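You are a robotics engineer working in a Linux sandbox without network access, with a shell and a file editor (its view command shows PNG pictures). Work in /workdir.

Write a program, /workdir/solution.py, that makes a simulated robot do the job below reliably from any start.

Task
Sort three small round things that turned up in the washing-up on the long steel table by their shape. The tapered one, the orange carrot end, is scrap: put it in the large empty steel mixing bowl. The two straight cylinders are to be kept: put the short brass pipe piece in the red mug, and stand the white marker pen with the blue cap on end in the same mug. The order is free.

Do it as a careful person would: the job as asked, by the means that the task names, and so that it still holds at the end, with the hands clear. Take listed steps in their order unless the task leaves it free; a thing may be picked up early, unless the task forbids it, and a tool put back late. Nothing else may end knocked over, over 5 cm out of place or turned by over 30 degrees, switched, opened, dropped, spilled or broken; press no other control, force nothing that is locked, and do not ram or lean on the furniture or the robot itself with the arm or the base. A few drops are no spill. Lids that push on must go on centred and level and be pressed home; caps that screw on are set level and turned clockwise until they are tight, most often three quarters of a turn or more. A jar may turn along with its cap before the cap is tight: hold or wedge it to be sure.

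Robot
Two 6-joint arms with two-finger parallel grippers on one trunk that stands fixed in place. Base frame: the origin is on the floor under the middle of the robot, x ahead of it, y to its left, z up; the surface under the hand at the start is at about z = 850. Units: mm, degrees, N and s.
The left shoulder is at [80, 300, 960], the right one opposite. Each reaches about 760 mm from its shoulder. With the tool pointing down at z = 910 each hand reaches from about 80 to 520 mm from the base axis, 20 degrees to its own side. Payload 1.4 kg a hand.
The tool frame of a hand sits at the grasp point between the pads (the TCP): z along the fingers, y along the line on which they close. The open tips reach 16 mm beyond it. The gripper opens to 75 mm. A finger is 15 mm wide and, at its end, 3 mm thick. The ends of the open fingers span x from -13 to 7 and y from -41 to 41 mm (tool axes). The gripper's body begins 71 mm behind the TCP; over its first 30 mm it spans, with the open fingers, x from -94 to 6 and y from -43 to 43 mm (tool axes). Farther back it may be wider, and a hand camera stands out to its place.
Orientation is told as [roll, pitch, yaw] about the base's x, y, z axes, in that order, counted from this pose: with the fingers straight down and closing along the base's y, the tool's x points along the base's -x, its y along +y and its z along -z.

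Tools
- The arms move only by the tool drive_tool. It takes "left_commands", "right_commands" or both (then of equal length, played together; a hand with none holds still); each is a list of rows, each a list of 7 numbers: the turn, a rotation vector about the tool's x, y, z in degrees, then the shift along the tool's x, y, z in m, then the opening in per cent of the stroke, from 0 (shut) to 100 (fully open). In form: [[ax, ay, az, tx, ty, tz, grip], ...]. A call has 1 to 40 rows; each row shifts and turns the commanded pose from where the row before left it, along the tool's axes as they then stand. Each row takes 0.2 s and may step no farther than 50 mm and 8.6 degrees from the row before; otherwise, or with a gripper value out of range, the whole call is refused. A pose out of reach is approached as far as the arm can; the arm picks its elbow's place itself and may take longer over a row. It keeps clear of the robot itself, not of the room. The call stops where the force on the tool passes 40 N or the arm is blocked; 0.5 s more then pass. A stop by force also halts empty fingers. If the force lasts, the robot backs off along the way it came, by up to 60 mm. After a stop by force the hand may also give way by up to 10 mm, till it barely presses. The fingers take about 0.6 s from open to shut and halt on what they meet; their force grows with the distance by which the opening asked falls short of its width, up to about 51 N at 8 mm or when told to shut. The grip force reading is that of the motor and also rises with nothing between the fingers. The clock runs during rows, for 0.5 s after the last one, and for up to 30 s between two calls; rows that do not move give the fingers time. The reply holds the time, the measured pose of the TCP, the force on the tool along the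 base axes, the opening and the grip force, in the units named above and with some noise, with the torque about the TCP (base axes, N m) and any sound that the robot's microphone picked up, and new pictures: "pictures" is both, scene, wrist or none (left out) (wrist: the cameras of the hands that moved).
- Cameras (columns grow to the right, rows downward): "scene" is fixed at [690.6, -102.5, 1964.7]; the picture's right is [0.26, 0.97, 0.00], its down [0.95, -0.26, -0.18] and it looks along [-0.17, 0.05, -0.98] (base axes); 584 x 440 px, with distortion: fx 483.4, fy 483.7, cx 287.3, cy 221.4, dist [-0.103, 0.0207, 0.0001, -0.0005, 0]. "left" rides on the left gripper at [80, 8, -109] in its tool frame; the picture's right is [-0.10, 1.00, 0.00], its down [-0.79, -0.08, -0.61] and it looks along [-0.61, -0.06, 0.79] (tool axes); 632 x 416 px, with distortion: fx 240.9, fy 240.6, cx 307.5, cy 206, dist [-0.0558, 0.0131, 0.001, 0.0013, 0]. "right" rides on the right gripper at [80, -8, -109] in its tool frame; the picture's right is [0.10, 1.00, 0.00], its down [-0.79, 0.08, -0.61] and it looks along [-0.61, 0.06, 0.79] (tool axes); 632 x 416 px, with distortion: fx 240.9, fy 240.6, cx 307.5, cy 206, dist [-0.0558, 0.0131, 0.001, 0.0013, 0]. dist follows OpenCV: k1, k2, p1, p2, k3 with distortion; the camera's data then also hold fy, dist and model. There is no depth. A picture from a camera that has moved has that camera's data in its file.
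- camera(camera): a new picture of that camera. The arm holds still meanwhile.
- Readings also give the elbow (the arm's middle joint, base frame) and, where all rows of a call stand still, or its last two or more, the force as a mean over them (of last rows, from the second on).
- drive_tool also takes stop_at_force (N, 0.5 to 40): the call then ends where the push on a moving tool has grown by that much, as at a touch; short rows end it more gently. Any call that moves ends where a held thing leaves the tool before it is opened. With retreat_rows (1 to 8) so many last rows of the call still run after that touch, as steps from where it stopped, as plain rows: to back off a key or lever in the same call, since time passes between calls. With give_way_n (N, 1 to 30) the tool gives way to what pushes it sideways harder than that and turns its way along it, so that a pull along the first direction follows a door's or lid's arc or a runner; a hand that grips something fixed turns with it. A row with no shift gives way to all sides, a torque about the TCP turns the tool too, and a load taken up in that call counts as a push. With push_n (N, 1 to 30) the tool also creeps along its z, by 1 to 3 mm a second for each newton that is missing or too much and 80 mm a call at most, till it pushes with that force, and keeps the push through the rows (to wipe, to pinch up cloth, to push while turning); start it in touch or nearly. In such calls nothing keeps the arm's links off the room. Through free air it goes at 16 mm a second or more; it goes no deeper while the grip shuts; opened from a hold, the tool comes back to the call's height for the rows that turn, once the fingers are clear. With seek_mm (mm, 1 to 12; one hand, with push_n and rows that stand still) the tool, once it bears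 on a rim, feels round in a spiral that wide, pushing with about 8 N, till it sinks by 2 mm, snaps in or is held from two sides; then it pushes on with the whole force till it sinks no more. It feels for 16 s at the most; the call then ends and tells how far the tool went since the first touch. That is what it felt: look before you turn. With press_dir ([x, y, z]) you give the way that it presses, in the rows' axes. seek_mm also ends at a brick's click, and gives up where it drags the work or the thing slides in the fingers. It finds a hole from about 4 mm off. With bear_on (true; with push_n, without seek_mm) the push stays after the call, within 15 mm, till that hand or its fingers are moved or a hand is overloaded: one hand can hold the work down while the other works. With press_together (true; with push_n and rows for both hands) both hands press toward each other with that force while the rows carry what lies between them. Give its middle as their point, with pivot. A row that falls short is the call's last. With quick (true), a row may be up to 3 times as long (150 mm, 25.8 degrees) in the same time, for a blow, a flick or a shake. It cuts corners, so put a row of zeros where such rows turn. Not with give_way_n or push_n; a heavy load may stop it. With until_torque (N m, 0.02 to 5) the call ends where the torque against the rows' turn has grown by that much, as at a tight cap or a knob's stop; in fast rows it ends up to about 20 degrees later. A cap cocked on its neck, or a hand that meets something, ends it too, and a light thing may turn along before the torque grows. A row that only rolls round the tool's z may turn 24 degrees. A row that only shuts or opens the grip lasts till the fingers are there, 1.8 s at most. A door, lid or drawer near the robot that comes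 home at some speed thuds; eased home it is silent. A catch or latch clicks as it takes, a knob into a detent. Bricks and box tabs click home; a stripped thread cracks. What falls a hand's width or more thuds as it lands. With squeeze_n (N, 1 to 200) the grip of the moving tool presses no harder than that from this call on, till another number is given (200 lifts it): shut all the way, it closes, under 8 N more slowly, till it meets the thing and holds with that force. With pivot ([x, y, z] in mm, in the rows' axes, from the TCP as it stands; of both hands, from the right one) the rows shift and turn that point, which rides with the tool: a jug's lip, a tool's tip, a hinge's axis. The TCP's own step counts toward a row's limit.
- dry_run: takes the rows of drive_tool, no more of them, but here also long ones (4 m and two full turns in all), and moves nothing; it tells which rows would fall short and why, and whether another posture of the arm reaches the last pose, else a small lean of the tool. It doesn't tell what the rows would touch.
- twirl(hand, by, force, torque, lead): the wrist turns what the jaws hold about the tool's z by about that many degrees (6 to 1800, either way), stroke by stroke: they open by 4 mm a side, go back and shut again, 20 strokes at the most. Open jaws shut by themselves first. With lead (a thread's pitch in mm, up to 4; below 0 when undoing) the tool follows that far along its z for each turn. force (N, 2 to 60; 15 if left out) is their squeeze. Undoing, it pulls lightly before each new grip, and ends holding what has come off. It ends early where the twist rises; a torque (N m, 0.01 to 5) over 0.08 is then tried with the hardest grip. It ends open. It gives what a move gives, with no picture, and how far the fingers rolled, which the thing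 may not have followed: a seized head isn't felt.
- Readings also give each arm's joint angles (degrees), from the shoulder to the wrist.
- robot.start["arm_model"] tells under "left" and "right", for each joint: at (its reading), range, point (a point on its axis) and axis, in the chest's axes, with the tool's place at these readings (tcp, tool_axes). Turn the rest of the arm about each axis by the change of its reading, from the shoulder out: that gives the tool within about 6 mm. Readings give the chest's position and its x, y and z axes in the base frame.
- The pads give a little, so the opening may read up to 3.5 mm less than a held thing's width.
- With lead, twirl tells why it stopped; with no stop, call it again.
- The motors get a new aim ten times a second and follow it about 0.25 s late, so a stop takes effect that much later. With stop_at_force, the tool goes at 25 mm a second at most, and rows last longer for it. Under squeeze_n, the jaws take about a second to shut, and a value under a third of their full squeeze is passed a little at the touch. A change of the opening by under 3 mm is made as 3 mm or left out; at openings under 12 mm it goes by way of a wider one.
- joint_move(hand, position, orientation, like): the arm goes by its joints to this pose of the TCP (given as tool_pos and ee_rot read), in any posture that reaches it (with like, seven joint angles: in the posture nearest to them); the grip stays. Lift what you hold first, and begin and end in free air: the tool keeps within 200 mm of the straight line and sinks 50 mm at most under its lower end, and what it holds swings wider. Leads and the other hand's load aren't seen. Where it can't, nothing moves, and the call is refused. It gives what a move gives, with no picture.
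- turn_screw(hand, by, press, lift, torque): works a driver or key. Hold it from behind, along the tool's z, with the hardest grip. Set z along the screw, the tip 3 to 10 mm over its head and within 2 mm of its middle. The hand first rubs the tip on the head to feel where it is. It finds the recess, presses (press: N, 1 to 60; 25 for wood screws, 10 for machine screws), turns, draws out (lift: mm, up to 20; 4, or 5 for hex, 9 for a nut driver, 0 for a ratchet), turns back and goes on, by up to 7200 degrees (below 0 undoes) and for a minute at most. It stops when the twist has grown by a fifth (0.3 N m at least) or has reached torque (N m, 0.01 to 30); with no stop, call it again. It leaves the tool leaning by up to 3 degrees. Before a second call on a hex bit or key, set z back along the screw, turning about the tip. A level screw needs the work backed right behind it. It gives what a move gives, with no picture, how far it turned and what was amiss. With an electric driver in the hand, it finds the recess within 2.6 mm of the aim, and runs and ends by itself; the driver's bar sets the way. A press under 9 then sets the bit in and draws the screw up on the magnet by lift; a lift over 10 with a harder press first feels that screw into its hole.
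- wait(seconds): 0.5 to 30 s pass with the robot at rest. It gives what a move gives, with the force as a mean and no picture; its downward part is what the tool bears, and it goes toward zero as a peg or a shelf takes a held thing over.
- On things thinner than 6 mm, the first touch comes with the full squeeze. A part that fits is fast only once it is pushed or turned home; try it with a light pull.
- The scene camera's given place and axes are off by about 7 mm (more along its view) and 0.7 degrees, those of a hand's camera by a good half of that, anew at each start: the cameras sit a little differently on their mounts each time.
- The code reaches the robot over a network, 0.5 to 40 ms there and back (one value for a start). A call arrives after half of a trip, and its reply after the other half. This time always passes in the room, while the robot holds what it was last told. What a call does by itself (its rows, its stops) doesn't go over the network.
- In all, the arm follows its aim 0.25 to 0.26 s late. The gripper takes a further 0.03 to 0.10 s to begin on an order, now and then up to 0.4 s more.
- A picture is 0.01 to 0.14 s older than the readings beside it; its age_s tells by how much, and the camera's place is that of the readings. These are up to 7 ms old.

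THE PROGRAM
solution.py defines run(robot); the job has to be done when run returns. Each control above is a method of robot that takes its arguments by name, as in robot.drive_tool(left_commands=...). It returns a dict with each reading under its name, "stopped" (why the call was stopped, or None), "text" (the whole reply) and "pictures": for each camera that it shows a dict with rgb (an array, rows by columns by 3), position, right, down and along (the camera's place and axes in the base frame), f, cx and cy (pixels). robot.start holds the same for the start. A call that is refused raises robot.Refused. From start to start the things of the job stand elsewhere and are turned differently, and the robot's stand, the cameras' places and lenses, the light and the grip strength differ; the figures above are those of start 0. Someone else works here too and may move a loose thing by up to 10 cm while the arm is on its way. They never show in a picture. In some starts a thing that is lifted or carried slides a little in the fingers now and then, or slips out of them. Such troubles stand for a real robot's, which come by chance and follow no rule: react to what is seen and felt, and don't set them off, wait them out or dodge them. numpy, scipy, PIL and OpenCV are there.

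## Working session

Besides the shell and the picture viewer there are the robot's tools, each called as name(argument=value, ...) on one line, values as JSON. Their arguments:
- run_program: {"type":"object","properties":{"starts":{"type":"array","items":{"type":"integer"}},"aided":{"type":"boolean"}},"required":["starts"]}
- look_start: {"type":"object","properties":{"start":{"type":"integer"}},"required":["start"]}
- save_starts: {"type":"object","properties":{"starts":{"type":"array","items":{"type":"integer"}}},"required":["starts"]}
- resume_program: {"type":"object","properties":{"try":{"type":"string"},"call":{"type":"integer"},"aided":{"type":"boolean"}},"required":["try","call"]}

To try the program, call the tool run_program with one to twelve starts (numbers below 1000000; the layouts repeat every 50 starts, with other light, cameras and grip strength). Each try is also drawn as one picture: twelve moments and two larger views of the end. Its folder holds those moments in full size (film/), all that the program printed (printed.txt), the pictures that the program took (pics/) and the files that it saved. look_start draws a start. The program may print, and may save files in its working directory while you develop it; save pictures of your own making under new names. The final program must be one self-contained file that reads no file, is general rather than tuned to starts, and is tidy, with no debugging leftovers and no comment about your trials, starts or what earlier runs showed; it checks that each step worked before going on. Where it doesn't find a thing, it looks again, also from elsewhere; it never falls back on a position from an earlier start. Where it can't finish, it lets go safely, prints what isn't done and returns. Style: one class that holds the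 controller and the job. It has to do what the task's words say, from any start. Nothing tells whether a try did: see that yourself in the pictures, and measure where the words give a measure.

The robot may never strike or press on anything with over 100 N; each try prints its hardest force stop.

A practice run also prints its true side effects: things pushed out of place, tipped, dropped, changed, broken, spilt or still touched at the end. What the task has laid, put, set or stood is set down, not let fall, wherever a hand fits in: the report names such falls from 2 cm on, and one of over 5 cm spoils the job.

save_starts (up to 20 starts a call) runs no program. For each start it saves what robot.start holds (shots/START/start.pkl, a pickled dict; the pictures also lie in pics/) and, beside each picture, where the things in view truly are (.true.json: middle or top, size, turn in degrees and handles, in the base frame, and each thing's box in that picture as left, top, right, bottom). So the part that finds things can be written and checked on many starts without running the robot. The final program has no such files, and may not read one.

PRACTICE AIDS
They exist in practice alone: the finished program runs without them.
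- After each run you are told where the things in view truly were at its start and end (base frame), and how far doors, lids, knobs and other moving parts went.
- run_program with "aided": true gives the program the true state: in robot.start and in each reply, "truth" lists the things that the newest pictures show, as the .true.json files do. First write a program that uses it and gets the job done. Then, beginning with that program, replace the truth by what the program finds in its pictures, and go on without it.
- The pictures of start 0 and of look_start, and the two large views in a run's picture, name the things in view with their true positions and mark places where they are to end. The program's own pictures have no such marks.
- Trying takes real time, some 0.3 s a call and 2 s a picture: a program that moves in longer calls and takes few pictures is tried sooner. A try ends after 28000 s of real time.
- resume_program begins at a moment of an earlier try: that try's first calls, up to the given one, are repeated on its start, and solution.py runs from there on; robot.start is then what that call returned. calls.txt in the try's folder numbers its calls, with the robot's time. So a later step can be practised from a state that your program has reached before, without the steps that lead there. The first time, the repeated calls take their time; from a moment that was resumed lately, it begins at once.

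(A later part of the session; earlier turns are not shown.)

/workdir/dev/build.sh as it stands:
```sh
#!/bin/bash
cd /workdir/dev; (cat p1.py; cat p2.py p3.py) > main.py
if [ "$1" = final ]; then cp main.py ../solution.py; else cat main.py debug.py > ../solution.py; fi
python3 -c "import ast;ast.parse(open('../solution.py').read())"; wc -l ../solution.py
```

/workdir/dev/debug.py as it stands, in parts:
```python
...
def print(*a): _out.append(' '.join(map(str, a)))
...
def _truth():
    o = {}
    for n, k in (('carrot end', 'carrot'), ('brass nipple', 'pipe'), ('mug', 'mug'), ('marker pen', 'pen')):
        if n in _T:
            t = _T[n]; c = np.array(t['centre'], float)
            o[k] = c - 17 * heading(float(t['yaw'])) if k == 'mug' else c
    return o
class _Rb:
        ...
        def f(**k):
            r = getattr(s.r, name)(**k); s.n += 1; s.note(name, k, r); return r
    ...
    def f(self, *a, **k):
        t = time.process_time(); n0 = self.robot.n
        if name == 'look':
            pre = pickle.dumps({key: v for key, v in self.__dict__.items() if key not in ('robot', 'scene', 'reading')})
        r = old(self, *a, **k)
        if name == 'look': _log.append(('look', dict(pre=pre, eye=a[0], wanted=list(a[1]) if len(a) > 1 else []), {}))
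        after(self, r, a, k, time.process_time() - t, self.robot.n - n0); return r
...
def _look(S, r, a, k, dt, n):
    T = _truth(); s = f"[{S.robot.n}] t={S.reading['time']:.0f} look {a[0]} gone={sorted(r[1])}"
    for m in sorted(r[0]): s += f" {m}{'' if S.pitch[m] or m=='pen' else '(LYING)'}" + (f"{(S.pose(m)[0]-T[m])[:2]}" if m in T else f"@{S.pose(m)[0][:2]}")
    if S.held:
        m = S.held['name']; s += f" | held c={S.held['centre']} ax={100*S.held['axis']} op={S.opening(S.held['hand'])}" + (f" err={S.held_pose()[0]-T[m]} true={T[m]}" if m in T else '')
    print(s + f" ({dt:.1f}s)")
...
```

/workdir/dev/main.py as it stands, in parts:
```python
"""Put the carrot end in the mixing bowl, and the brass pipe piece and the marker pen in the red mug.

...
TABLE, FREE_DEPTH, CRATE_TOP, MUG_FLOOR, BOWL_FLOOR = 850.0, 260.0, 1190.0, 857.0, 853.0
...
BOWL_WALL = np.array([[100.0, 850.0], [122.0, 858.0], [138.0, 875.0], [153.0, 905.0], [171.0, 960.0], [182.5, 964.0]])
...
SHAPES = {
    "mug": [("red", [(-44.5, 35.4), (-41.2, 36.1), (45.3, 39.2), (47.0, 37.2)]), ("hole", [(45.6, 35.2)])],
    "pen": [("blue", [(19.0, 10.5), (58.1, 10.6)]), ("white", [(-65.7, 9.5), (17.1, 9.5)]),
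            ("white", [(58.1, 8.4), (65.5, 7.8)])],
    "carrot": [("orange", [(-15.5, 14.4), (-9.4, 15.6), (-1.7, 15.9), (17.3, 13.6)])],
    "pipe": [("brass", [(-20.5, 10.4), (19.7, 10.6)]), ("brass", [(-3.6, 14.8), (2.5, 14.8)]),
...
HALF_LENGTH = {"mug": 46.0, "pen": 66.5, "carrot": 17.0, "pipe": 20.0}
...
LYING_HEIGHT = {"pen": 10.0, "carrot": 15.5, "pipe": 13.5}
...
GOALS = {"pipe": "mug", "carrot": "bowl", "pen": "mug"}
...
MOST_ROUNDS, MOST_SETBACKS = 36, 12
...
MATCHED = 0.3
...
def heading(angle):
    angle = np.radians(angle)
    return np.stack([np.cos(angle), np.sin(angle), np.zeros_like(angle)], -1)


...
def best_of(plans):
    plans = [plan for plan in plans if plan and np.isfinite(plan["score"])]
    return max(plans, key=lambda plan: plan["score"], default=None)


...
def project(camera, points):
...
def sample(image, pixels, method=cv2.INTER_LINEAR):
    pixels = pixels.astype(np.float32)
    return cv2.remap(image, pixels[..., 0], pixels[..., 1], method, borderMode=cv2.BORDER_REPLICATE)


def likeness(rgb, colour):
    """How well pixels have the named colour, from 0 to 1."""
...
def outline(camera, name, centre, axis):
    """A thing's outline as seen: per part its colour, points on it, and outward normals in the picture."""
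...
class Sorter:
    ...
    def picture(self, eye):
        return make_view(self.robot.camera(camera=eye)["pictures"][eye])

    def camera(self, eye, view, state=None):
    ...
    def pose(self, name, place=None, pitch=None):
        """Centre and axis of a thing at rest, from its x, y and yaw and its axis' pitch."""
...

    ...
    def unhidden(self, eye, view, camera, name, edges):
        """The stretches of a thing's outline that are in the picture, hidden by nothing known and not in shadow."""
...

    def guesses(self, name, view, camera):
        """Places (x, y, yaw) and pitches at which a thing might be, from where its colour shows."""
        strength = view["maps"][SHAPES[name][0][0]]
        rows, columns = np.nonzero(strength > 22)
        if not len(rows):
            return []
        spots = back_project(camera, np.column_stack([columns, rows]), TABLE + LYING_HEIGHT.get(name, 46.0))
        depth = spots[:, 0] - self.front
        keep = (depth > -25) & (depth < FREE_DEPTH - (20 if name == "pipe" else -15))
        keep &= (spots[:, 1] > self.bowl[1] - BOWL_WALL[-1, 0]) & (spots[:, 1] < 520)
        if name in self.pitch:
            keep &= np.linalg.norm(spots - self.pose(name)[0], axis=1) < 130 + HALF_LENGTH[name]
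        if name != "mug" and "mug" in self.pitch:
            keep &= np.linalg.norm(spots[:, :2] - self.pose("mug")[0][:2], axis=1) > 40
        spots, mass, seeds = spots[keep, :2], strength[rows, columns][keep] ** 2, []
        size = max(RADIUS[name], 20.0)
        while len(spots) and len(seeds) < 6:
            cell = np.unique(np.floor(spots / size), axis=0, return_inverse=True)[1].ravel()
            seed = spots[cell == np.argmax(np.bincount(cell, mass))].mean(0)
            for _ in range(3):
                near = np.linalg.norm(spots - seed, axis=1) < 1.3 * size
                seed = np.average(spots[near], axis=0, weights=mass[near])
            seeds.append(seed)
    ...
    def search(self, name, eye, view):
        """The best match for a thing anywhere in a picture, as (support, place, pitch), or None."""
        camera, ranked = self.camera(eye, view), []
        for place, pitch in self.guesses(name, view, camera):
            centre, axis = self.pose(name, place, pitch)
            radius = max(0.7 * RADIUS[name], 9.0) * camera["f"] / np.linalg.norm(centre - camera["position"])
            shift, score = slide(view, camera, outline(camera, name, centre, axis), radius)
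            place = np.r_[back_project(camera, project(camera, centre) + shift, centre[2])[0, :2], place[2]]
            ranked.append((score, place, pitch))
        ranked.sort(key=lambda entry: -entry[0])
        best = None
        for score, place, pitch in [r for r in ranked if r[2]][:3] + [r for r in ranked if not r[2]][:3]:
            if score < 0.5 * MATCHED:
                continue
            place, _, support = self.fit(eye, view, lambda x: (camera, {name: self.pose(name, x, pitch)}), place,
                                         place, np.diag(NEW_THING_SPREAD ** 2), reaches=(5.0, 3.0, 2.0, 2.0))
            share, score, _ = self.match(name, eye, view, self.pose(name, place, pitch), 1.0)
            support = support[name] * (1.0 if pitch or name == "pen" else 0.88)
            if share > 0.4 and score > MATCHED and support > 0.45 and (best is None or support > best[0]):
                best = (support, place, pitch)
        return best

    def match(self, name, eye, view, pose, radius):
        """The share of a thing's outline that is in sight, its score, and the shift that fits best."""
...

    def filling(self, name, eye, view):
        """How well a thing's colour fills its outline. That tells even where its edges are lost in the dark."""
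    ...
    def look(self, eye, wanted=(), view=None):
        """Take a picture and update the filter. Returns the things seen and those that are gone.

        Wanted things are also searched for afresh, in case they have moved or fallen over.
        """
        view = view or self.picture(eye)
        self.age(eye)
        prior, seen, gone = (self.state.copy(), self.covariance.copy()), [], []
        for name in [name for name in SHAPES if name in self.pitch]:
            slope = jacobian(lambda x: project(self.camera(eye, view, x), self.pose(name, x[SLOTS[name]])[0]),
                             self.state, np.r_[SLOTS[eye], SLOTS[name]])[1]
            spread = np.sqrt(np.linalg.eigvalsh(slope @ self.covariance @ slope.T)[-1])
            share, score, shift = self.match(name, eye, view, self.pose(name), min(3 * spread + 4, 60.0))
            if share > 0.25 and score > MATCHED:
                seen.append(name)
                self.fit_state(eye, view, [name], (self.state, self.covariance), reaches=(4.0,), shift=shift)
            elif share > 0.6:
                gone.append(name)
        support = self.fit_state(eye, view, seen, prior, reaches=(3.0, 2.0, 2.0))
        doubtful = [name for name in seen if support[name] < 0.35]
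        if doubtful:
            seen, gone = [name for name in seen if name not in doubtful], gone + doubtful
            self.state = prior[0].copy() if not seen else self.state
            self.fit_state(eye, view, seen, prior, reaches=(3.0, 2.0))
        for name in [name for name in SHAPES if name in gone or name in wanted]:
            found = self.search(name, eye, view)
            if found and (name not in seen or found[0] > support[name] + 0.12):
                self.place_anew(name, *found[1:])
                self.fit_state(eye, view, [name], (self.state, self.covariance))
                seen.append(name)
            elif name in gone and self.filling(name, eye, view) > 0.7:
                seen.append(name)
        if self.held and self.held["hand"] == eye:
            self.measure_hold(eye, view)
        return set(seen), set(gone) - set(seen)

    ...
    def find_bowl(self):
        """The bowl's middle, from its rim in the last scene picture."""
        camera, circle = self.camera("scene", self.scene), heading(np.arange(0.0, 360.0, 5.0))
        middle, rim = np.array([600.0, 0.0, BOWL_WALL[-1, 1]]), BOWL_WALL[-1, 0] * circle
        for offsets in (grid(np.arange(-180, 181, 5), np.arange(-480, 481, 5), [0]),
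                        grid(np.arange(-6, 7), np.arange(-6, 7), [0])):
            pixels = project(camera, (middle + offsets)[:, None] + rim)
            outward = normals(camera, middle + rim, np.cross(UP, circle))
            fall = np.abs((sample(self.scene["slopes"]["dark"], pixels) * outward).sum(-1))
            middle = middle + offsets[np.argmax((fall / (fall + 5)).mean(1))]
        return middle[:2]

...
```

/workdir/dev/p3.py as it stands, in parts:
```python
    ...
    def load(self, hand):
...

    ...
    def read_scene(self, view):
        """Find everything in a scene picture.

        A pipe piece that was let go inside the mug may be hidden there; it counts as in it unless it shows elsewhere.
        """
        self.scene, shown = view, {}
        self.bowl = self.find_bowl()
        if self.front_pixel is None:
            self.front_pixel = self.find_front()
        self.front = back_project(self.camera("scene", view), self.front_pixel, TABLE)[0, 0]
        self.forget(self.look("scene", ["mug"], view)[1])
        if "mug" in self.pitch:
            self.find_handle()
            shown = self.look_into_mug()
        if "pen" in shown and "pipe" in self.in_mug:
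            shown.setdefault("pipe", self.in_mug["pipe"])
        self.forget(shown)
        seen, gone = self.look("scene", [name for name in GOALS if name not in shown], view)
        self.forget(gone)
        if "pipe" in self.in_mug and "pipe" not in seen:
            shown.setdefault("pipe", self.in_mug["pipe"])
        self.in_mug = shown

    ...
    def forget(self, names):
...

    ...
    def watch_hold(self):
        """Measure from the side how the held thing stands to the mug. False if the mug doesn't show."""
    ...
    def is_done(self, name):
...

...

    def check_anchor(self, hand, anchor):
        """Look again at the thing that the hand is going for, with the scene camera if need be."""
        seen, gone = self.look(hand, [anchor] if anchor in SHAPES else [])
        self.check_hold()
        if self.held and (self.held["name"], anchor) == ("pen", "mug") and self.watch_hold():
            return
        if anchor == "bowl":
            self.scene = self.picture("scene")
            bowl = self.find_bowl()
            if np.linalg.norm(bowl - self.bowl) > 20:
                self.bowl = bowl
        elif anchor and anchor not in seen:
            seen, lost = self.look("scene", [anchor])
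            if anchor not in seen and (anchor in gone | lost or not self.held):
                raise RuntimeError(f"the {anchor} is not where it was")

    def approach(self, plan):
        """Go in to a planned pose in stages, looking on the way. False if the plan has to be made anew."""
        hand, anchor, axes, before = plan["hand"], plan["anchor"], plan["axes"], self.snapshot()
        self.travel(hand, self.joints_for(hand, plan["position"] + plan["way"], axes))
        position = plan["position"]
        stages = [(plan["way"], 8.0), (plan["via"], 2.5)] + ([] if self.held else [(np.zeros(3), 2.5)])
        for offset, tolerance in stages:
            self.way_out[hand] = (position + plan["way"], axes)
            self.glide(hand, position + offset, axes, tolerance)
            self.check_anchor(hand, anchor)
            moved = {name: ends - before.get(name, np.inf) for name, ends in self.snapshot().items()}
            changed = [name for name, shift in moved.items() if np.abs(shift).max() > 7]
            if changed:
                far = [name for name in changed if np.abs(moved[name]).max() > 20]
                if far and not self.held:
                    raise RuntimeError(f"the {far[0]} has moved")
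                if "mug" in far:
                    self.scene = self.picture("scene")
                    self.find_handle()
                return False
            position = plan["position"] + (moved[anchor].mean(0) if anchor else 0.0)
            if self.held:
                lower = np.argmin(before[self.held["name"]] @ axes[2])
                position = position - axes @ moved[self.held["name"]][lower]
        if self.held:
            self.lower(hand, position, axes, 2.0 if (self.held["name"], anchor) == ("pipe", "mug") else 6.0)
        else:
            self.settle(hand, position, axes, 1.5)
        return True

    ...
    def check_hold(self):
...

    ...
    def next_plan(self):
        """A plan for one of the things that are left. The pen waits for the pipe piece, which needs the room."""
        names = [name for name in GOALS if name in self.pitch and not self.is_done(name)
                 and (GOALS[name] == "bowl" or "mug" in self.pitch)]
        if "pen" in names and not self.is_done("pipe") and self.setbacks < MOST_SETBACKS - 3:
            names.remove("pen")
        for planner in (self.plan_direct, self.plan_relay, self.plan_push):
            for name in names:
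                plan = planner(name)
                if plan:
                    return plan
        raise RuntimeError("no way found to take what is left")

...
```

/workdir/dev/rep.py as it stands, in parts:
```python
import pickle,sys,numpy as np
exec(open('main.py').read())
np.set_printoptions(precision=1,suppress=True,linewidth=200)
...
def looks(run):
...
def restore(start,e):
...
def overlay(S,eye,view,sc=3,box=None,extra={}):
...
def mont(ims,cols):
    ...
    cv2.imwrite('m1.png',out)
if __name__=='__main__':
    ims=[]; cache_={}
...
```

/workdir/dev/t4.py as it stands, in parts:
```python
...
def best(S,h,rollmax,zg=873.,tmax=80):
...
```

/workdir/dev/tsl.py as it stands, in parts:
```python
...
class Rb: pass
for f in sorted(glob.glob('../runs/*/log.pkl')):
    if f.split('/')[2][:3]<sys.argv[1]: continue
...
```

```bash
cd /workdir/dev; cp main.py main_old.py; cat > /tmp/e.py <<'E'
def sub(f,old,new):
    s=open(f).read(); assert s.count(old)==1,(f,old,s.count(old)); open(f,'w').write(s.replace(old,new))
sub('p2.py','''            fall = np.abs((sample(self.scene["slopes"]["dark"], pixels) * outward).sum(-1))
            middle = middle + offsets[np.argmax((fall / (fall + 5)).mean(1))]
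''','''            slope = sample(self.scene["slopes"]["dark"], pixels)
            across, along = (np.abs((slope * way).sum(-1)) for way in (outward, outward[:, ::-1] * [1, -1]))
            fall = np.maximum(across - 4 * along, 0.0)
            middle = middle + offsets[np.argmax((fall / (fall + 3)).mean(1))]
''')
sub('p2.py','''    def guesses(self, name, view, camera):
''','''    def possible(self, name, eye, spots, slack=0.0):
        """Which spots lie on the free part of the table. A hand's camera searches only near a thing's last place."""
        depth = spots[:, 0] - self.front
        keep = (depth > -25) & (depth < FREE_DEPTH + slack - (20 if name == "pipe" else -15))
        keep &= (spots[:, 1] > self.bowl[1] - BOWL_WALL[-1, 0]) & (spots[:, 1] < 520 + slack)
        if name in self.pitch and eye != "scene":
            keep &= np.linalg.norm(spots - self.pose(name)[0][:2], axis=1) < 130 + HALF_LENGTH[name] + slack
        if name != "mug" and "mug" in self.pitch:
            keep &= np.linalg.norm(spots - self.pose("mug")[0][:2], axis=1) > 40 - slack
        return keep

    def guesses(self, name, eye, view, camera):
''')
sub('p2.py','''TABLE + LYING_HEIGHT.get(name, 46.0))
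        depth = spots[:, 0] - self.front
        keep = (depth > -25) & (depth < FREE_DEPTH - (20 if name == "pipe" else -15))
        keep &= (spots[:, 1] > self.bowl[1] - BOWL_WALL[-1, 0]) & (spots[:, 1] < 520)
        if name in self.pitch:
            keep &= np.linalg.norm(spots - self.pose(name)[0], axis=1) < 130 + HALF_LENGTH[name]
        if name != "mug" and "mug" in self.pitch:
            keep &= np.linalg.norm(spots[:, :2] - self.pose("mug")[0][:2], axis=1) > 40
        spots, mass, seeds = spots[keep, :2], ''','''TABLE + LYING_HEIGHT.get(name, 46.0))[:, :2]
        keep = self.possible(name, eye, spots)
        spots, mass, seeds = spots[keep], ''')
sub('p2.py','self.guesses(name, view, camera)','self.guesses(name, eye, view, camera)')
sub('p2.py','''            if share > 0.4 and score > MATCHED and support > 0.45 and (best is None or support > best[0]):
''','''            if (share > 0.4 and score > MATCHED and support > (best[0] if best else 0.45)
                    and self.possible(name, eye, place[None, :2], 15.0)[0]):
''')
sub('p2.py','''        Wanted things are also searched for afresh, in case they have moved or fallen over.
''','''        Wanted things are also searched for afresh, in case they have moved or fallen over. That is left out for a
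        thing of which only a glimpse shows, just where it should.
''')
sub('p2.py','''            elif share > 0.6:
                gone.append(name)
''','''            elif share > 0.6:
                gone.append(name)
            elif share > 0.08 and score > MATCHED and eye != "scene":
                wanted = set(wanted) - {name}
''')
sub('p3.py','''            if anchor not in seen and (anchor in gone | lost or not self.held):
''','''            if anchor in (gone | lost) - seen:
''')
sub('p3.py','''        """A plan for one of the things that are left. The pen waits for the pipe piece, which needs the room."""
''','''        """The best plan for one of the things that are left; with none, they are searched for anew.

        The pen waits for the pipe piece, which needs the room in the mug, unless that seems beyond hope.
        """
''')
sub('p3.py','''        if "pen" in names and not self.is_done("pipe") and self.setbacks < MOST_SETBACKS - 3:
            names.remove("pen")
        for planner in (self.plan_direct, self.plan_relay, self.plan_push):
            for name in names:
                plan = planner(name)
                if plan:
                    return plan
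''','''        ready = [name for name in names if name != "pen" or self.is_done("pipe")]
        waiting = [name for name in names if name not in ready and self.setbacks >= MOST_SETBACKS - 3]
        for group in (ready, waiting):
            for planner in (self.plan_direct, self.plan_relay, self.plan_push):
                plan = best_of(planner(name) for name in group)
                if plan:
                    return plan
        self.forget(names)
''')
E
python3 /tmp/e.py; ./build.sh; awk 'length>120{print FILENAME": "FNR": "length}' main.py
cat > tall.py <<'E'
import sys,glob,os
part=int(sys.argv[1]); prefixes=sys.argv[2].split(','); src=sys.argv[3] if len(sys.argv)>3 else 'main.py'
os.environ['OMP_NUM_THREADS']='1'
exec(open('rep.py').read().split("if __name__")[0].replace("'main.py'",repr(src)))
N={'carrot':'carrot end','pipe':'brass nipple','mug':'mug','pen':'marker pen'}
runs=[f.split('/')[2] for f in sorted(glob.glob('../runs/*/log.pkl')) if f.split('/')[2][:3] in prefixes][part::2]
for run in runs:
    start,E=looks(run); n=0
    for a,e in E.items():
        k,T=e[0],e[3]
        if e[1] is None: continue
        S,view=restore(start,e); S.held=None if S.held is None else dict(S.held); S.measure_hold=lambda *x:None
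        tr={m:np.array(T[v]['centre'],float)-(17*heading(float(T[v]['yaw'])) if m=='mug' else 0) for m,v in N.items() if v in T}
        pre={m:np.linalg.norm((S.pose(m)[0]-tr[m])[:2]) for m in S.pitch if m in tr}
        seen,gone=S.look(k['eye'],k['wanted'],view); n+=1
        for m in seen:
            if m in tr and np.linalg.norm((S.pose(m)[0]-tr[m])[:2])>22: print(run,a,k['eye'],'WRONG',m,(S.pose(m)[0]-tr[m]),'pre',pre.get(m),flush=True)
        for m in k['wanted']:
            if m in tr and m not in seen and (pre.get(m,99)>22 or m in gone): print(run,a,k['eye'],'GONE' if m in gone else 'MISS',m,'pre',np.round(pre.get(m,-1)),tr[m],flush=True)
    print(run,'looks',n,flush=True)
E
(OMP_NUM_THREADS=1 python3 tall.py 0 016,017,018,021,022 > a.txt 2>&1 &) ; OMP_NUM_THREADS=1 timeout 570 python3 tall.py 1 016,017,018,021,022 > b.txt 2>&1; cat a.txt b.txt | cut -c1-150
```

```text
1682 ../solution.py
016_start20 looks 41
016_start22 looks 31
016_start25 0 scene WRONG pen [24.   0.8  1. ] pre None
016_start25 0 scene WRONG pipe [22.2  0.1  0. ] pre None
016_start25 19 scene WRONG pen [23.9  1.5  1. ] pre 23.98017658182162
016_start25 19 scene WRONG pipe [22.2  0.4  0. ] pre 22.21745442413672
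016_start25 48 left WRONG pipe [  9.1 -37.2  -6.5] pre 95.32841612083543
016_start25 looks 37
017_start0 looks 52
017_start12 looks 32
017_start24 46 left WRONG mug [ 17.  -50.1   0. ] pre 52.64675198950454
017_start24 50 left WRONG mug [ 17.1 -50.3   0. ] pre 52.88834279556366
017_start24 60 left WRONG mug [ 15.  -50.5   0. ] pre 52.7584083870703
017_start24 64 left GONE mug pre 53.0 [596.9  75.9 896. ]
017_start24 looks 91
017_start28 looks 41
018_start0 looks 34
018_start27 looks 37
018_start55 looks 38
018_start60 looks 40
021_start50 49 right GONE pipe pre 86.0 [547. -67. 870.]
021_start50 64 right WRONG pipe [95.8 -8.7 -6.5] pre 3.4275440354197997
021_start50 looks 41
021_start52 0 scene WRONG pen [22.9  1.8  1. ] pre None
021_start52 21 scene WRONG pen [22.5  1.8  1. ] pre 22.795068845895567
021_start52 looks 39
021_start56 looks 30
021_start66 looks 45
021_start76 looks 37
016_start21 154 left GONE pen pre 3.0 [598. 169. 859.]
016_start21 159 left GONE pen pre 3.0 [598. 169. 859.]
016_start21 looks 49
016_start23 looks 36
016_start26 looks 38
017_start1 looks 44
017_start2 looks 37
017_start27 looks 59
017_start29 looks 30
018_start24 looks 30
018_start53 looks 30
018_start58 looks 38
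018_start61 looks 61
021_start51 looks 45
021_start54 0 scene WRONG carrot [-14.3 -17.5   0. ] pre None
021_start54 0 scene WRONG pipe [-14.1 -17.    0. ] pre None
021_start54 0 scene WRONG mug [-14.8 -16.9   0. ] pre 22.489732217905846
021_start54 20 scene WRONG carrot [-14.5 -17.3   0. ] pre 22.59795065585124
021_start54 20 scene WRONG pipe [-14.3 -16.8   0. ] pre 22.087830801016057
021_start54 20 scene WRONG mug [-14.8 -16.6   0. ] pre 22.34511395445788
021_start54 looks 33
021_start57 looks 52
021_start70 looks 34
021_start77 looks 39
```

```bash
cd /workdir/dev; cat > /tmp/r.py <<'E'
import sys; sys.argv=['x']
exec(open('rep.py').read().split("if __name__")[0])
ims=[]
for run,calls,nm in (('017_start24',(46,50),'mug'),('021_start50',(64,),'pipe'),('016_start21',(154,),'pen')):
    start,E=looks(run)
    for a in calls:
        S,view=restore(start,E[a]); k=E[a][0]
        print(run,a,S.match(nm,k['eye'],view,S.pose(nm),6.0),'fill',S.filling(nm,k['eye'],view),'search',S.search(nm,k['eye'],view))
        before=overlay(S,k['eye'],view,1.0)
        r=S.look(k['eye'],k['wanted'],view); print('  ',r,S.pose(nm))
        ims.append(before)
mont(ims,2)
E
python3 /tmp/r.py
```

```text
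017_start24 46 (1.0, np.float64(0.2744524315562441), array([ 0., -6.])) fill 1.0 search None
   ({'pipe', 'mug', 'carrot'}, set()) (array([611.3,  25.7, 896. ]), array([0., 0., 1.]))
017_start24 50 (0.8625, np.float64(0.08875456743722349), array([ 4.5, -4.5])) fill 1.0 search None
   ({'pipe', 'mug', 'carrot'}, set()) (array([611.4,  25.5, 896. ]), array([0., 0., 1.]))
021_start50 64 (0.58, np.float64(0.24610165362968225), array([-3., -3.])) fill 0.8815061 search (np.float64(0.5949727867703088), array([641.5, -76.8,  -0.3]), 0)
   ({'pipe', 'mug', 'carrot'}, set()) (array([642.8, -75.7, 863.5]), array([ 1., -0.,  0.]))
016_start21 154 (1.0, np.float64(0.2865336282862872), array([0., 0.])) fill 0.37164208 search None
   ({'mug'}, {'pen'}) (array([600.7, 169.6, 860. ]), array([-0.1,  1. ,  0. ]))
```

View /workdir/dev/m1.png

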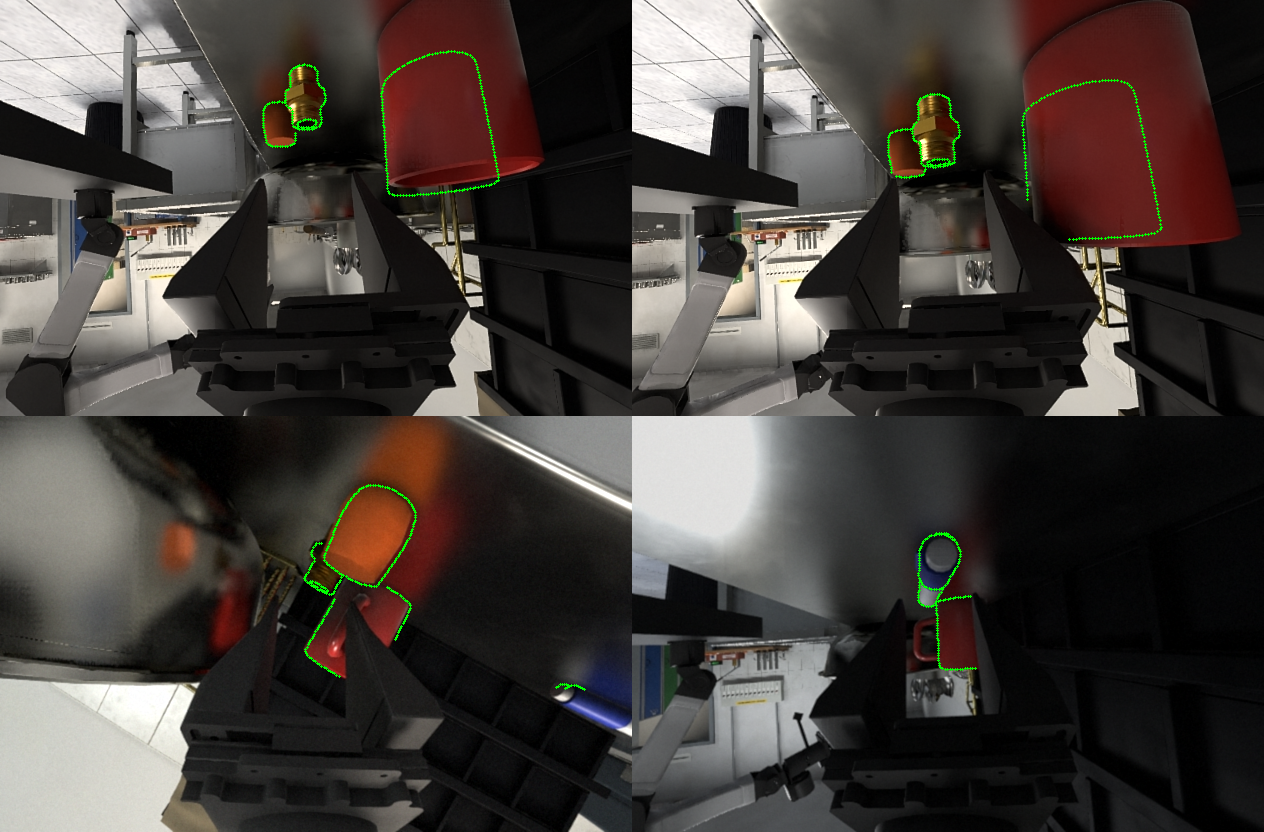

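```bash
cd /workdir/dev; cat > tdo.py <<'E'
import sys,glob,os
part=int(sys.argv[1]); prefixes=sys.argv[2].split(',')
exec(open('rep.py').read().split("if __name__")[0])
N={'carrot':'carrot end','pipe':'brass nipple','mug':'mug','pen':'marker pen'}
def fill(S,name,eye,view,k):
    camera, (centre, axis) = S.camera(eye, view), S.pose(name)
    edges = [part for part in outline(camera, name, centre, axis) if part[0] == SHAPES[name][0][0]]
    inner = [(colour, points + k * (points.mean(0) - points), outward) for colour, points, outward in edges]
    fits = [likeness(sample(view["rgb"], project(camera, points[None])), colour)[0] for colour, points, _ in S.unhidden(eye, view, camera, name, inner)]
    return np.concatenate(fits).mean() if fits else 0.0
runs=[f.split('/')[2] for f in sorted(glob.glob('../runs/*/log.pkl')) if f.split('/')[2][:3] in prefixes][part::2]
R=[]
for run in runs:
    start,E=looks(run)
    for a,e in E.items():
        k,T=e[0],e[3]
        if e[1] is None: continue
        S,view=restore(start,e); S.measure_hold=lambda *x:None
        tr={m:np.array(T[v]['centre'],float)-(17*heading(float(T[v]['yaw'])) if m=='mug' else 0) for m,v in N.items() if v in T}
        old=S.search; recs=[]
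        def spy(name,eye,view):
            f=old(name,eye,view)
            if name in tr:
                fr=sys._getframe(1).f_locals
                known=name in S.pitch
                recs.append(dict(run=run,a=a,eye=eye,name=name,seen=name in fr['seen'],gone=name in fr['gone'],sup=fr['support'].get(name,0),
                  pre=np.linalg.norm((S.pose(name)[0]-tr[name])[:2]) if known else -1,fin=fill(S,name,eye,view,.35) if known else 0,fout=fill(S,name,eye,view,-.35) if known else 0,
                  found=f[0] if f else 0,ferr=np.linalg.norm(f[1][:2]-tr[name][:2]) if f else -1))
            return f
        S.search=spy; S.look(k['eye'],k['wanted'],view); R+=recs
pickle.dump(R,open(f'/tmp/do{part}.pkl','wb'))
E
(OMP_NUM_THREADS=1 python3 tdo.py 0 015,016,017,018,021,022 > a.txt 2>&1 &) ; OMP_NUM_THREADS=1 timeout 570 python3 tdo.py 1 015,016,017,018,021,022 > b.txt 2>&1; sleep 30; cat a.txt b.txt | tail; cat > /tmp/s.py <<'E'
import pickle,numpy as np
R=pickle.load(open('/tmp/do0.pkl','rb'))+pickle.load(open('/tmp/do1.pkl','rb'))
print(len(R))
for r in R:
    if not r['seen'] and r['pre']>=0 and (r['gone'] or r['found']): print(r['run'],r['a'],r['eye'],r['name'],'gone' if r['gone'] else 'hid','pre %.0f in %.2f out %.2f found %.2f err %.0f'%(r['pre'],r['fin'],r['fout'],r['found'],r['ferr']))
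for eye in ('scene','hand'):
  for m in ('pipe','carrot','pen','mug'):
    ok=[r['found'] for r in R if r['name']==m and (r['eye']=='scene')==(eye=='scene') and 0<=r['ferr']<25]
    bad=[round(r['found'],2) for r in R if r['name']==m and (r['eye']=='scene')==(eye=='scene') and r['ferr']>=25]
    print(eye,m,len(ok),np.percentile(ok,[0,5,25,50]).round(2) if ok else '', 'bad',[float(b) for b in bad])
E
python3 /tmp/s.py
```

```text
Still running in the background as job /tmp/bash_jobs.1000/edce9afffa8c (pid 8253).
```

```bash
cat /tmp/bash_jobs.1000/edce9afffa8c/stderr | tail -5; cd /workdir/dev; pkill -f tdo.py; sed -i 's/^pickle.dump(R.*/    pickle.dump(R,open(f"\/tmp\/do{part}.pkl","wb"))/' tdo.py; (OMP_NUM_THREADS=1 python3 tdo.py 0 015,016,017,018,021,022 > a.txt 2>&1 & OMP_NUM_THREADS=1 python3 tdo.py 1 015,016,017,018,021,022 > b.txt 2>&1; wait); cat a.txt b.txt | tail; python3 /tmp/s.py
```

```text
Traceback (most recent call last):
  File "/tmp/s.py", line 2, in <module>
    R=pickle.load(open('/tmp/do0.pkl','rb'))+pickle.load(open('/tmp/do1.pkl','rb'))
                  ~~~~^^^^^^^^^^^^^^^^^^^^^
FileNotFoundError: [Errno 2] No such file or directory: '/tmp/do0.pkl'
Still running in the background as job /tmp/bash_jobs.1000/b31def4e3ca2 (pid 8391).
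```

```bash
cat /tmp/bash_jobs.1000/b31def4e3ca2/stdout | tail -120 | cut -c1-200
```

```text
Traceback (most recent call last):
  File "/tmp/s.py", line 2, in <module>
    R=pickle.load(open('/tmp/do0.pkl','rb'))+pickle.load(open('/tmp/do1.pkl','rb'))
                  ~~~~^^^^^^^^^^^^^^^^^^^^^
FileNotFoundError: [Errno 2] No such file or directory: '/tmp/do0.pkl'
1878
015_start12 51 left pipe gone pre 5 in 1.00 out 0.08 found 0.00 err -1
015_start14 52 left pipe gone pre 5 in 0.75 out 0.22 found 0.00 err -1
015_start14 123 right pen gone pre 5 in 0.00 out 0.00 found 0.00 err -1
016_start20 156 left mug gone pre 4 in 0.96 out 0.68 found 0.00 err -1
016_start20 166 left mug gone pre 4 in 1.00 out 0.05 found 0.00 err -1
016_start22 45 left pipe gone pre 65 in 0.00 out 0.00 found 0.47 err 6
016_start22 50 left mug gone pre 1 in 0.99 out 0.36 found 0.00 err -1
016_start25 48 left pipe gone pre 95 in 0.00 out 0.00 found 0.69 err 38
016_start25 65 left pipe gone pre 5 in 0.84 out 0.15 found 0.00 err -1
017_start0 51 left pipe gone pre 3 in 0.91 out 0.14 found 0.00 err -1
017_start12 47 left pipe gone pre 95 in 0.00 out 0.03 found 0.55 err 4
017_start12 63 left pipe gone pre 4 in 0.84 out 0.12 found 0.00 err -1
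017_start24 46 left mug gone pre 53 in 1.00 out 0.49 found 0.00 err -1
017_start24 50 left mug gone pre 53 in 1.00 out 0.73 found 0.00 err -1
017_start24 60 left mug gone pre 53 in 1.00 out 0.55 found 0.00 err -1
017_start24 64 left mug gone pre 53 in 0.44 out 0.25 found 0.00 err -1
017_start24 65 scene mug hid pre 53 in 0.00 out 0.79 found 0.96 err 3
017_start28 26 right mug gone pre 5 in 1.00 out 0.40 found 0.60 err 5
018_start0 51 left pipe gone pre 4 in 0.93 out 0.14 found 0.00 err -1
018_start55 28 right mug gone pre 4 in 1.00 out 0.38 found 0.68 err 5
018_start55 46 left pipe gone pre 66 in 0.59 out 0.41 found 0.58 err 6
018_start55 64 left pipe gone pre 4 in 0.89 out 0.12 found 0.00 err -1
021_start50 49 right pipe gone pre 86 in 0.00 out 0.00 found 0.00 err -1
021_start50 50 scene pipe hid pre 86 in 0.00 out 0.00 found 0.95 err 4
021_start50 64 right pipe hid pre 3 in 0.99 out 0.10 found 0.57 err 97
021_start50 104 left pipe gone pre 4 in 0.91 out 0.32 found 0.00 err -1
021_start52 47 left pipe gone pre 61 in 0.00 out 0.00 found 0.77 err 9
021_start66 47 right mug gone pre 1 in 0.82 out 0.17 found 0.00 err -1
021_start66 47 right pipe gone pre 94 in 0.00 out 0.00 found 0.66 err 1
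021_start66 89 left pipe gone pre 2 in 0.90 out 0.00 found 0.00 err -1
022_start50 8 right pipe gone pre 5 in 0.55 out 0.16 found 0.00 err -1
022_start50 111 left pipe gone pre 4 in 0.88 out 0.21 found 0.00 err -1
022_start50 119 scene pipe gone pre 256 in 0.94 out 0.57 found 0.94 err 4
022_start50 156 right pen gone pre 1 in 0.00 out 0.00 found 0.00 err -1
022_start50 170 right pen gone pre 1 in 0.00 out 0.00 found 0.00 err -1
022_start50 176 right pen gone pre 1 in 0.00 out 0.00 found 0.00 err -1
022_start50 193 scene pipe gone pre 256 in 0.93 out 0.59 found 0.99 err 6
022_start50 194 scene pipe gone pre 256 in 0.95 out 0.59 found 0.95 err 6
022_start50 195 scene pipe gone pre 256 in 0.94 out 0.59 found 0.98 err 6
022_start50 196 scene pipe gone pre 256 in 0.94 out 0.60 found 0.98 err 6
022_start50 197 scene pipe gone pre 256 in 0.95 out 0.62 found 0.98 err 6
022_start50 198 scene pipe gone pre 256 in 0.93 out 0.61 found 0.95 err 6
022_start50 199 scene pipe gone pre 256 in 0.95 out 0.60 found 0.98 err 5
022_start50 200 scene pipe gone pre 256 in 0.94 out 0.61 found 0.98 err 6
022_start50 201 scene pipe gone pre 256 in 0.96 out 0.61 found 0.95 err 5
022_start50 202 scene pipe gone pre 256 in 0.95 out 0.60 found 0.99 err 6
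022_start50 250 scene pipe gone pre 257 in 0.97 out 0.60 found 0.95 err 6
022_start50 251 scene pipe gone pre 257 in 0.96 out 0.59 found 0.97 err 6
022_start50 252 scene pipe gone pre 257 in 0.95 out 0.60 found 0.98 err 6
022_start50 253 scene pipe gone pre 257 in 0.96 out 0.60 found 0.97 err 6
022_start50 254 scene pipe gone pre 257 in 0.96 out 0.60 found 0.91 err 6
022_start50 255 scene pipe gone pre 257 in 0.95 out 0.61 found 0.95 err 6
022_start50 256 scene pipe gone pre 257 in 0.94 out 0.58 found 0.95 err 6
022_start50 257 scene pipe gone pre 257 in 0.95 out 0.60 found 0.98 err 6
022_start50 258 scene pipe gone pre 257 in 0.95 out 0.60 found 0.95 err 6
022_start50 259 scene pipe gone pre 257 in 0.95 out 0.59 found 0.95 err 6
022_start50 260 scene pipe gone pre 257 in 0.96 out 0.59 found 0.97 err 6
022_start50 261 scene pipe gone pre 257 in 0.96 out 0.59 found 0.94 err 6
022_start50 262 scene pipe gone pre 257 in 0.94 out 0.60 found 0.95 err 6
015_start13 92 right pen gone pre 7 in 0.43 out 0.13 found 0.70 err 21
015_start16 45 right pipe gone pre 96 in 0.00 out 0.00 found 0.59 err 4
015_start16 53 right mug gone pre 4 in 1.00 out 0.27 found 0.00 err -1
015_start16 65 right mug gone pre 4 in 1.00 out 0.00 found 0.00 err -1
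015_start19 66 left pipe gone pre 1 in 0.96 out 0.14 found 0.00 err -1
016_start21 154 left pen gone pre 3 in 0.39 out 0.00 found 0.00 err -1
016_start21 159 left pen gone pre 3 in 0.19 out 0.00 found 0.00 err -1
016_start23 115 right mug gone pre 4 in 0.99 out 0.34 found 0.00 err -1
016_start26 26 right mug gone pre 5 in 1.00 out 0.39 found 0.45 err 8
016_start26 45 left pipe gone pre 64 in 0.00 out 0.00 found 0.68 err 1
016_start26 53 left pipe gone pre 2 in 0.95 out 0.08 found 0.00 err -1
017_start2 28 right mug gone pre 6 in 0.97 out 0.38 found 0.71 err 5
017_start2 93 right mug gone pre 2 in 1.00 out 0.56 found 0.00 err -1
018_start24 50 left mug gone pre 3 in 1.00 out 0.32 found 0.00 err -1
018_start53 95 right mug gone pre 2 in 1.00 out 0.62 found 0.00 err -1
018_start53 145 left pen gone pre 5 in 1.00 out 0.00 found 0.50 err 7
018_start61 27 right mug gone pre 9 in 1.00 out 0.25 found 0.70 err 8
018_start61 50 left mug gone pre 7 in 1.00 out 0.45 found 0.00 err -1
018_start61 153 left mug gone pre 7 in 0.82 out 0.65 found 0.00 err -1
021_start51 104 right mug gone pre 3 in 1.00 out 0.45 found 0.00 err -1
021_start51 108 right mug gone pre 3 in 1.00 out 0.68 found 0.00 err -1
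021_start54 27 right mug gone pre 12 in 1.00 out 0.20 found 0.72 err 13
021_start54 48 left pipe gone pre 70 in 0.00 out 0.00 found 0.55 err 9
021_start57 85 right pen gone pre 2 in 1.00 out 0.07 found 0.60 err 6
021_start57 98 right pen gone pre 1 in 0.34 out 0.05 found 0.00 err -1
021_start57 106 right pen gone pre 1 in 1.00 out 0.25 found 0.00 err -1
scene pipe 172 [0.59 0.73 0.92 0.95] bad []
scene carrot 335 [0.71 0.73 0.82 0.89] bad [0.84]
scene pen 274 [0.52 0.59 0.74 0.9 ] bad []
scene mug 5 [0.72 0.73 0.78 0.84] bad []
hand pipe 163 [0.46 0.5  0.59 0.67] bad [0.69, 0.57]
hand carrot 157 [0.63 0.71 0.79 0.83] bad []
hand pen 183 [0.45 0.47 0.56 0.66] bad [0.48, 0.48, 0.55, 0.48, 0.65]
hand mug 302 [0.45 0.56 0.64 0.69] bad [0.53, 0.47, 0.71, 0.72, 0.47, 0.68]
```

```bash
cd /workdir/dev; cat > /tmp/e.py <<'E'
def sub(f,old,new):
    s=open(f).read(); assert s.count(old)==1,(f,old,s.count(old)); open(f,'w').write(s.replace(old,new))
sub('p2.py','''        """Take a picture and update the filter. Returns the things seen and those that are gone.

        Wanted things are also searched for afresh, in case they have moved or fallen over. That is left out for a
        thing of which only a glimpse shows, just where it should.
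''','''        """Take a picture and update the filter. Returns the things seen, those gone, and those it is unsure of.

        Wanted things are also searched for afresh, in case they have moved or fallen over. A thing is unsure
        where its colour shows in its place but its edges don't.
''')
sub('p2.py','''            elif share > 0.08 and score > MATCHED and eye != "scene":
                wanted = set(wanted) - {name}
''','')
sub('p2.py','prior, seen, gone = (self.state.copy(), self.covariance.copy()), [], []','prior, seen, gone, unsure = (self.state.copy(), self.covariance.copy()), [], [], []')
sub('p2.py','''            found = self.search(name, eye, view)
            if found and (name not in seen or found[0] > support[name] + 0.12):
''','''            found, to_beat = self.search(name, eye, view), support[name] + 0.12 if name in seen else 0.0
            if name in self.pitch and name not in seen and self.filling(name, eye, view) > 0.7:
                unsure, to_beat = unsure + [name], 0.62
            if found and found[0] > to_beat:
''')
sub('p2.py','''            elif name in gone and self.filling(name, eye, view) > 0.7:
                seen.append(name)
''','')
sub('p2.py','return set(seen), set(gone) - set(seen)','return set(seen), set(gone) - set(seen + unsure), set(unsure) - set(seen)')
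sub('p3.py','seen, gone = self.look("scene", [name for name in GOALS if name not in shown], view)','seen, gone, _ = self.look("scene", [name for name in GOALS if name not in shown], view)')
s=open('p3.py').read(); a=s.index('    def check_anchor'); b=s.index('    def approach(')
s=s[:a]+'''    def check_anchor(self, hand, anchor):
        """Look again at the thing that the hand is going for. The scene camera settles what the hand's leaves open."""
        wanted = {anchor} & set(SHAPES)
        seen, gone, unsure = self.look(hand, wanted)
        self.check_hold()
        if self.held and (self.held["name"], anchor) == ("pen", "mug") and self.watch_hold():
            seen.add("mug")
        in_doubt = (wanted | gone | unsure) - seen
        if in_doubt or anchor == "bowl":
            self.scene = self.picture("scene")
        if anchor == "bowl":
            bowl = self.find_bowl()
            if np.linalg.norm(bowl - self.bowl) > 20:
                self.bowl = bowl
        if in_doubt:
            found, lost, _ = self.look("scene", in_doubt, self.scene)
            if anchor in (gone | lost) - found - seen:
                raise RuntimeError(f"the {anchor} is not where it was")

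'''+s[b:]
open('p3.py','w').write(s)
sub('debug.py',"gone={sorted(r[1])}\"","gone={sorted(r[1])} unsure={sorted(r[2])}\"")
sub('tall.py',"seen,gone=S.look","seen,gone,_=S.look")
E
python3 /tmp/e.py; ./build.sh; awk 'length>120{print FILENAME": "FNR": "length}' main.py; grep -n "self.look(" main.py; python3 - <<'E'
import pickle
R=pickle.load(open('/tmp/do0.pkl','rb'))+pickle.load(open('/tmp/do1.pkl','rb'))
for r in R:
    if r['ferr']>=25: print({k:(round(float(v),2) if not isinstance(v,(str,bool)) else v) for k,v in r.items()})
E
```

```text
1683 ../solution.py
1294:        self.forget(self.look("scene", ["mug"], view)[1])
1301:        seen, gone, _ = self.look("scene", [name for name in GOALS if name not in shown], view)
1327:            self.look(hand, names)
1342:        if "mug" not in self.look(eye, ["mug"], view)[0]:
1373:        seen, gone, unsure = self.look(hand, wanted)
1385:            found, lost, _ = self.look("scene", in_doubt, self.scene)
1453:        self.look(hand)
1542:            self.look("scene", ["mug"])
{'run': '016_start20', 'a': 130.0, 'eye': 'left', 'name': 'pen', 'seen': True, 'gone': False, 'sup': 0.6, 'pre': 5.37, 'fin': 1.0, 'fout': 0.0, 'found': 0.48, 'ferr': 72.04}
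{'run': '016_start25', 'a': 48.0, 'eye': 'left', 'name': 'pipe', 'seen': False, 'gone': True, 'sup': 0.0, 'pre': 95.26, 'fin': 0.0, 'fout': 0.0, 'found': 0.69, 'ferr': 38.21}
{'run': '017_start28', 'a': 192.0, 'eye': 'left', 'name': 'pen', 'seen': True, 'gone': False, 'sup': 0.57, 'pre': 5.31, 'fin': 1.0, 'fout': 0.0, 'found': 0.48, 'ferr': 74.11}
{'run': '018_start60', 'a': 128.0, 'eye': 'left', 'name': 'pen', 'seen': True, 'gone': False, 'sup': 0.79, 'pre': 2.2, 'fin': 0.57, 'fout': 0.12, 'found': 0.55, 'ferr': 32.83}
{'run': '021_start50', 'a': 64.0, 'eye': 'right', 'name': 'pipe', 'seen': False, 'gone': False, 'sup': 0.0, 'pre': 3.4, 'fin': 0.99, 'fout': 0.1, 'found': 0.57, 'ferr': 97.28}
{'run': '021_start52', 'a': 181.0, 'eye': 'left', 'name': 'pen', 'seen': True, 'gone': False, 'sup': 0.51, 'pre': 8.03, 'fin': 1.0, 'fout': 0.0, 'found': 0.48, 'ferr': 69.29}
{'run': '021_start66', 'a': 103.0, 'eye': 'left', 'name': 'mug', 'seen': True, 'gone': False, 'sup': 0.94, 'pre': 1.76, 'fin': 1.0, 'fout': 0.0, 'found': 0.53, 'ferr': 42.98}
{'run': '021_start76', 'a': 68.0, 'eye': 'left', 'name': 'mug', 'seen': True, 'gone': False, 'sup': 0.97, 'pre': 4.04, 'fin': 1.0, 'fout': 0.01, 'found': 0.47, 'ferr': 52.9}
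{'run': '015_start16', 'a': 69.0, 'eye': 'right', 'name': 'mug', 'seen': True, 'gone': False, 'sup': 0.82, 'pre': 3.66, 'fin': 1.0, 'fout': 0.0, 'found': 0.71, 'ferr': 45.5}
{'run': '016_start21', 'a': 86.0, 'eye': 'left', 'name': 'mug', 'seen': True, 'gone': False, 'sup': 0.84, 'pre': 1.74, 'fin': 1.0, 'fout': 0.0, 'found': 0.72, 'ferr': 33.27}
{'run': '016_start26', 'a': 69.0, 'eye': 'left', 'name': 'mug', 'seen': True, 'gone': False, 'sup': 0.92, 'pre': 2.75, 'fin': 1.0, 'fout': 0.0, 'found': 0.47, 'ferr': 41.11}
{'run': '017_start2', 'a': 126.0, 'eye': 'scene', 'name': 'carrot', 'seen': True, 'gone': False, 'sup': 0.79, 'pre': 1.94, 'fin': 1.0, 'fout': 0.17, 'found': 0.84, 'ferr': 312.67}
{'run': '017_start2', 'a': 136.0, 'eye': 'left', 'name': 'pen', 'seen': True, 'gone': False, 'sup': 0.68, 'pre': 0.5, 'fin': 0.33, 'fout': 0.05, 'found': 0.65, 'ferr': 76.39}
{'run': '018_start53', 'a': 66.0, 'eye': 'left', 'name': 'mug', 'seen': True, 'gone': False, 'sup': 0.83, 'pre': 2.88, 'fin': 1.0, 'fout': 0.03, 'found': 0.68, 'ferr': 42.08}
```

```bash
cd /workdir/dev; cat > /tmp/r.py <<'E'
import sys; sys.argv=['x']
exec(open('rep.py').read().split("if __name__")[0])
start,E=looks('017_start2')
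S,view=restore(start,E[126]); f=S.search('carrot','scene',view); print(f,S.pose('carrot'),S.bowl,S.front,S.pitch, S.in_mug,{k:v['centre'] for k,v in E[126][3].items() if k in('carrot end','brass nipple','mug','marker pen')})
cam=S.camera('scene',view); u=project(cam,S.pose('carrot',f[1],f[2])[0]); 
a=overlay(S,'scene',view,6,(u[0]-45,u[1]-45,90,90),extra={'carrot':S.pose('carrot',f[1],f[2])})
raw=cv2.resize(view['rgb'].astype(np.uint8)[int(u[1])-45:int(u[1])+45,int(u[0])-45:int(u[0])+45,::-1],None,fx=6,fy=6,interpolation=cv2.INTER_CUBIC)
mont([a,raw,overlay(S,'scene',view,1)],3)
E
python3 /tmp/r.py
```

```text
(np.float64(0.8175105323691703), array([ 654.7, -260.9,    0. ]), 90) (array([ 654.7, -261. ,  867. ]), array([0., 0., 1.])) [ 607. -275.] 496.7619725888125 {'mug': 90, 'pen': 0, 'carrot': np.float64(90.0)} {'pipe': array([14., -6.])} {'carrot end': [655.0, -259.0, 871.0], 'brass nipple': [631.0, 56.0, 877.0], 'mug': [635.0, 57.0, 896.0], 'marker pen': [586.0, 196.0, 859.0]}
```

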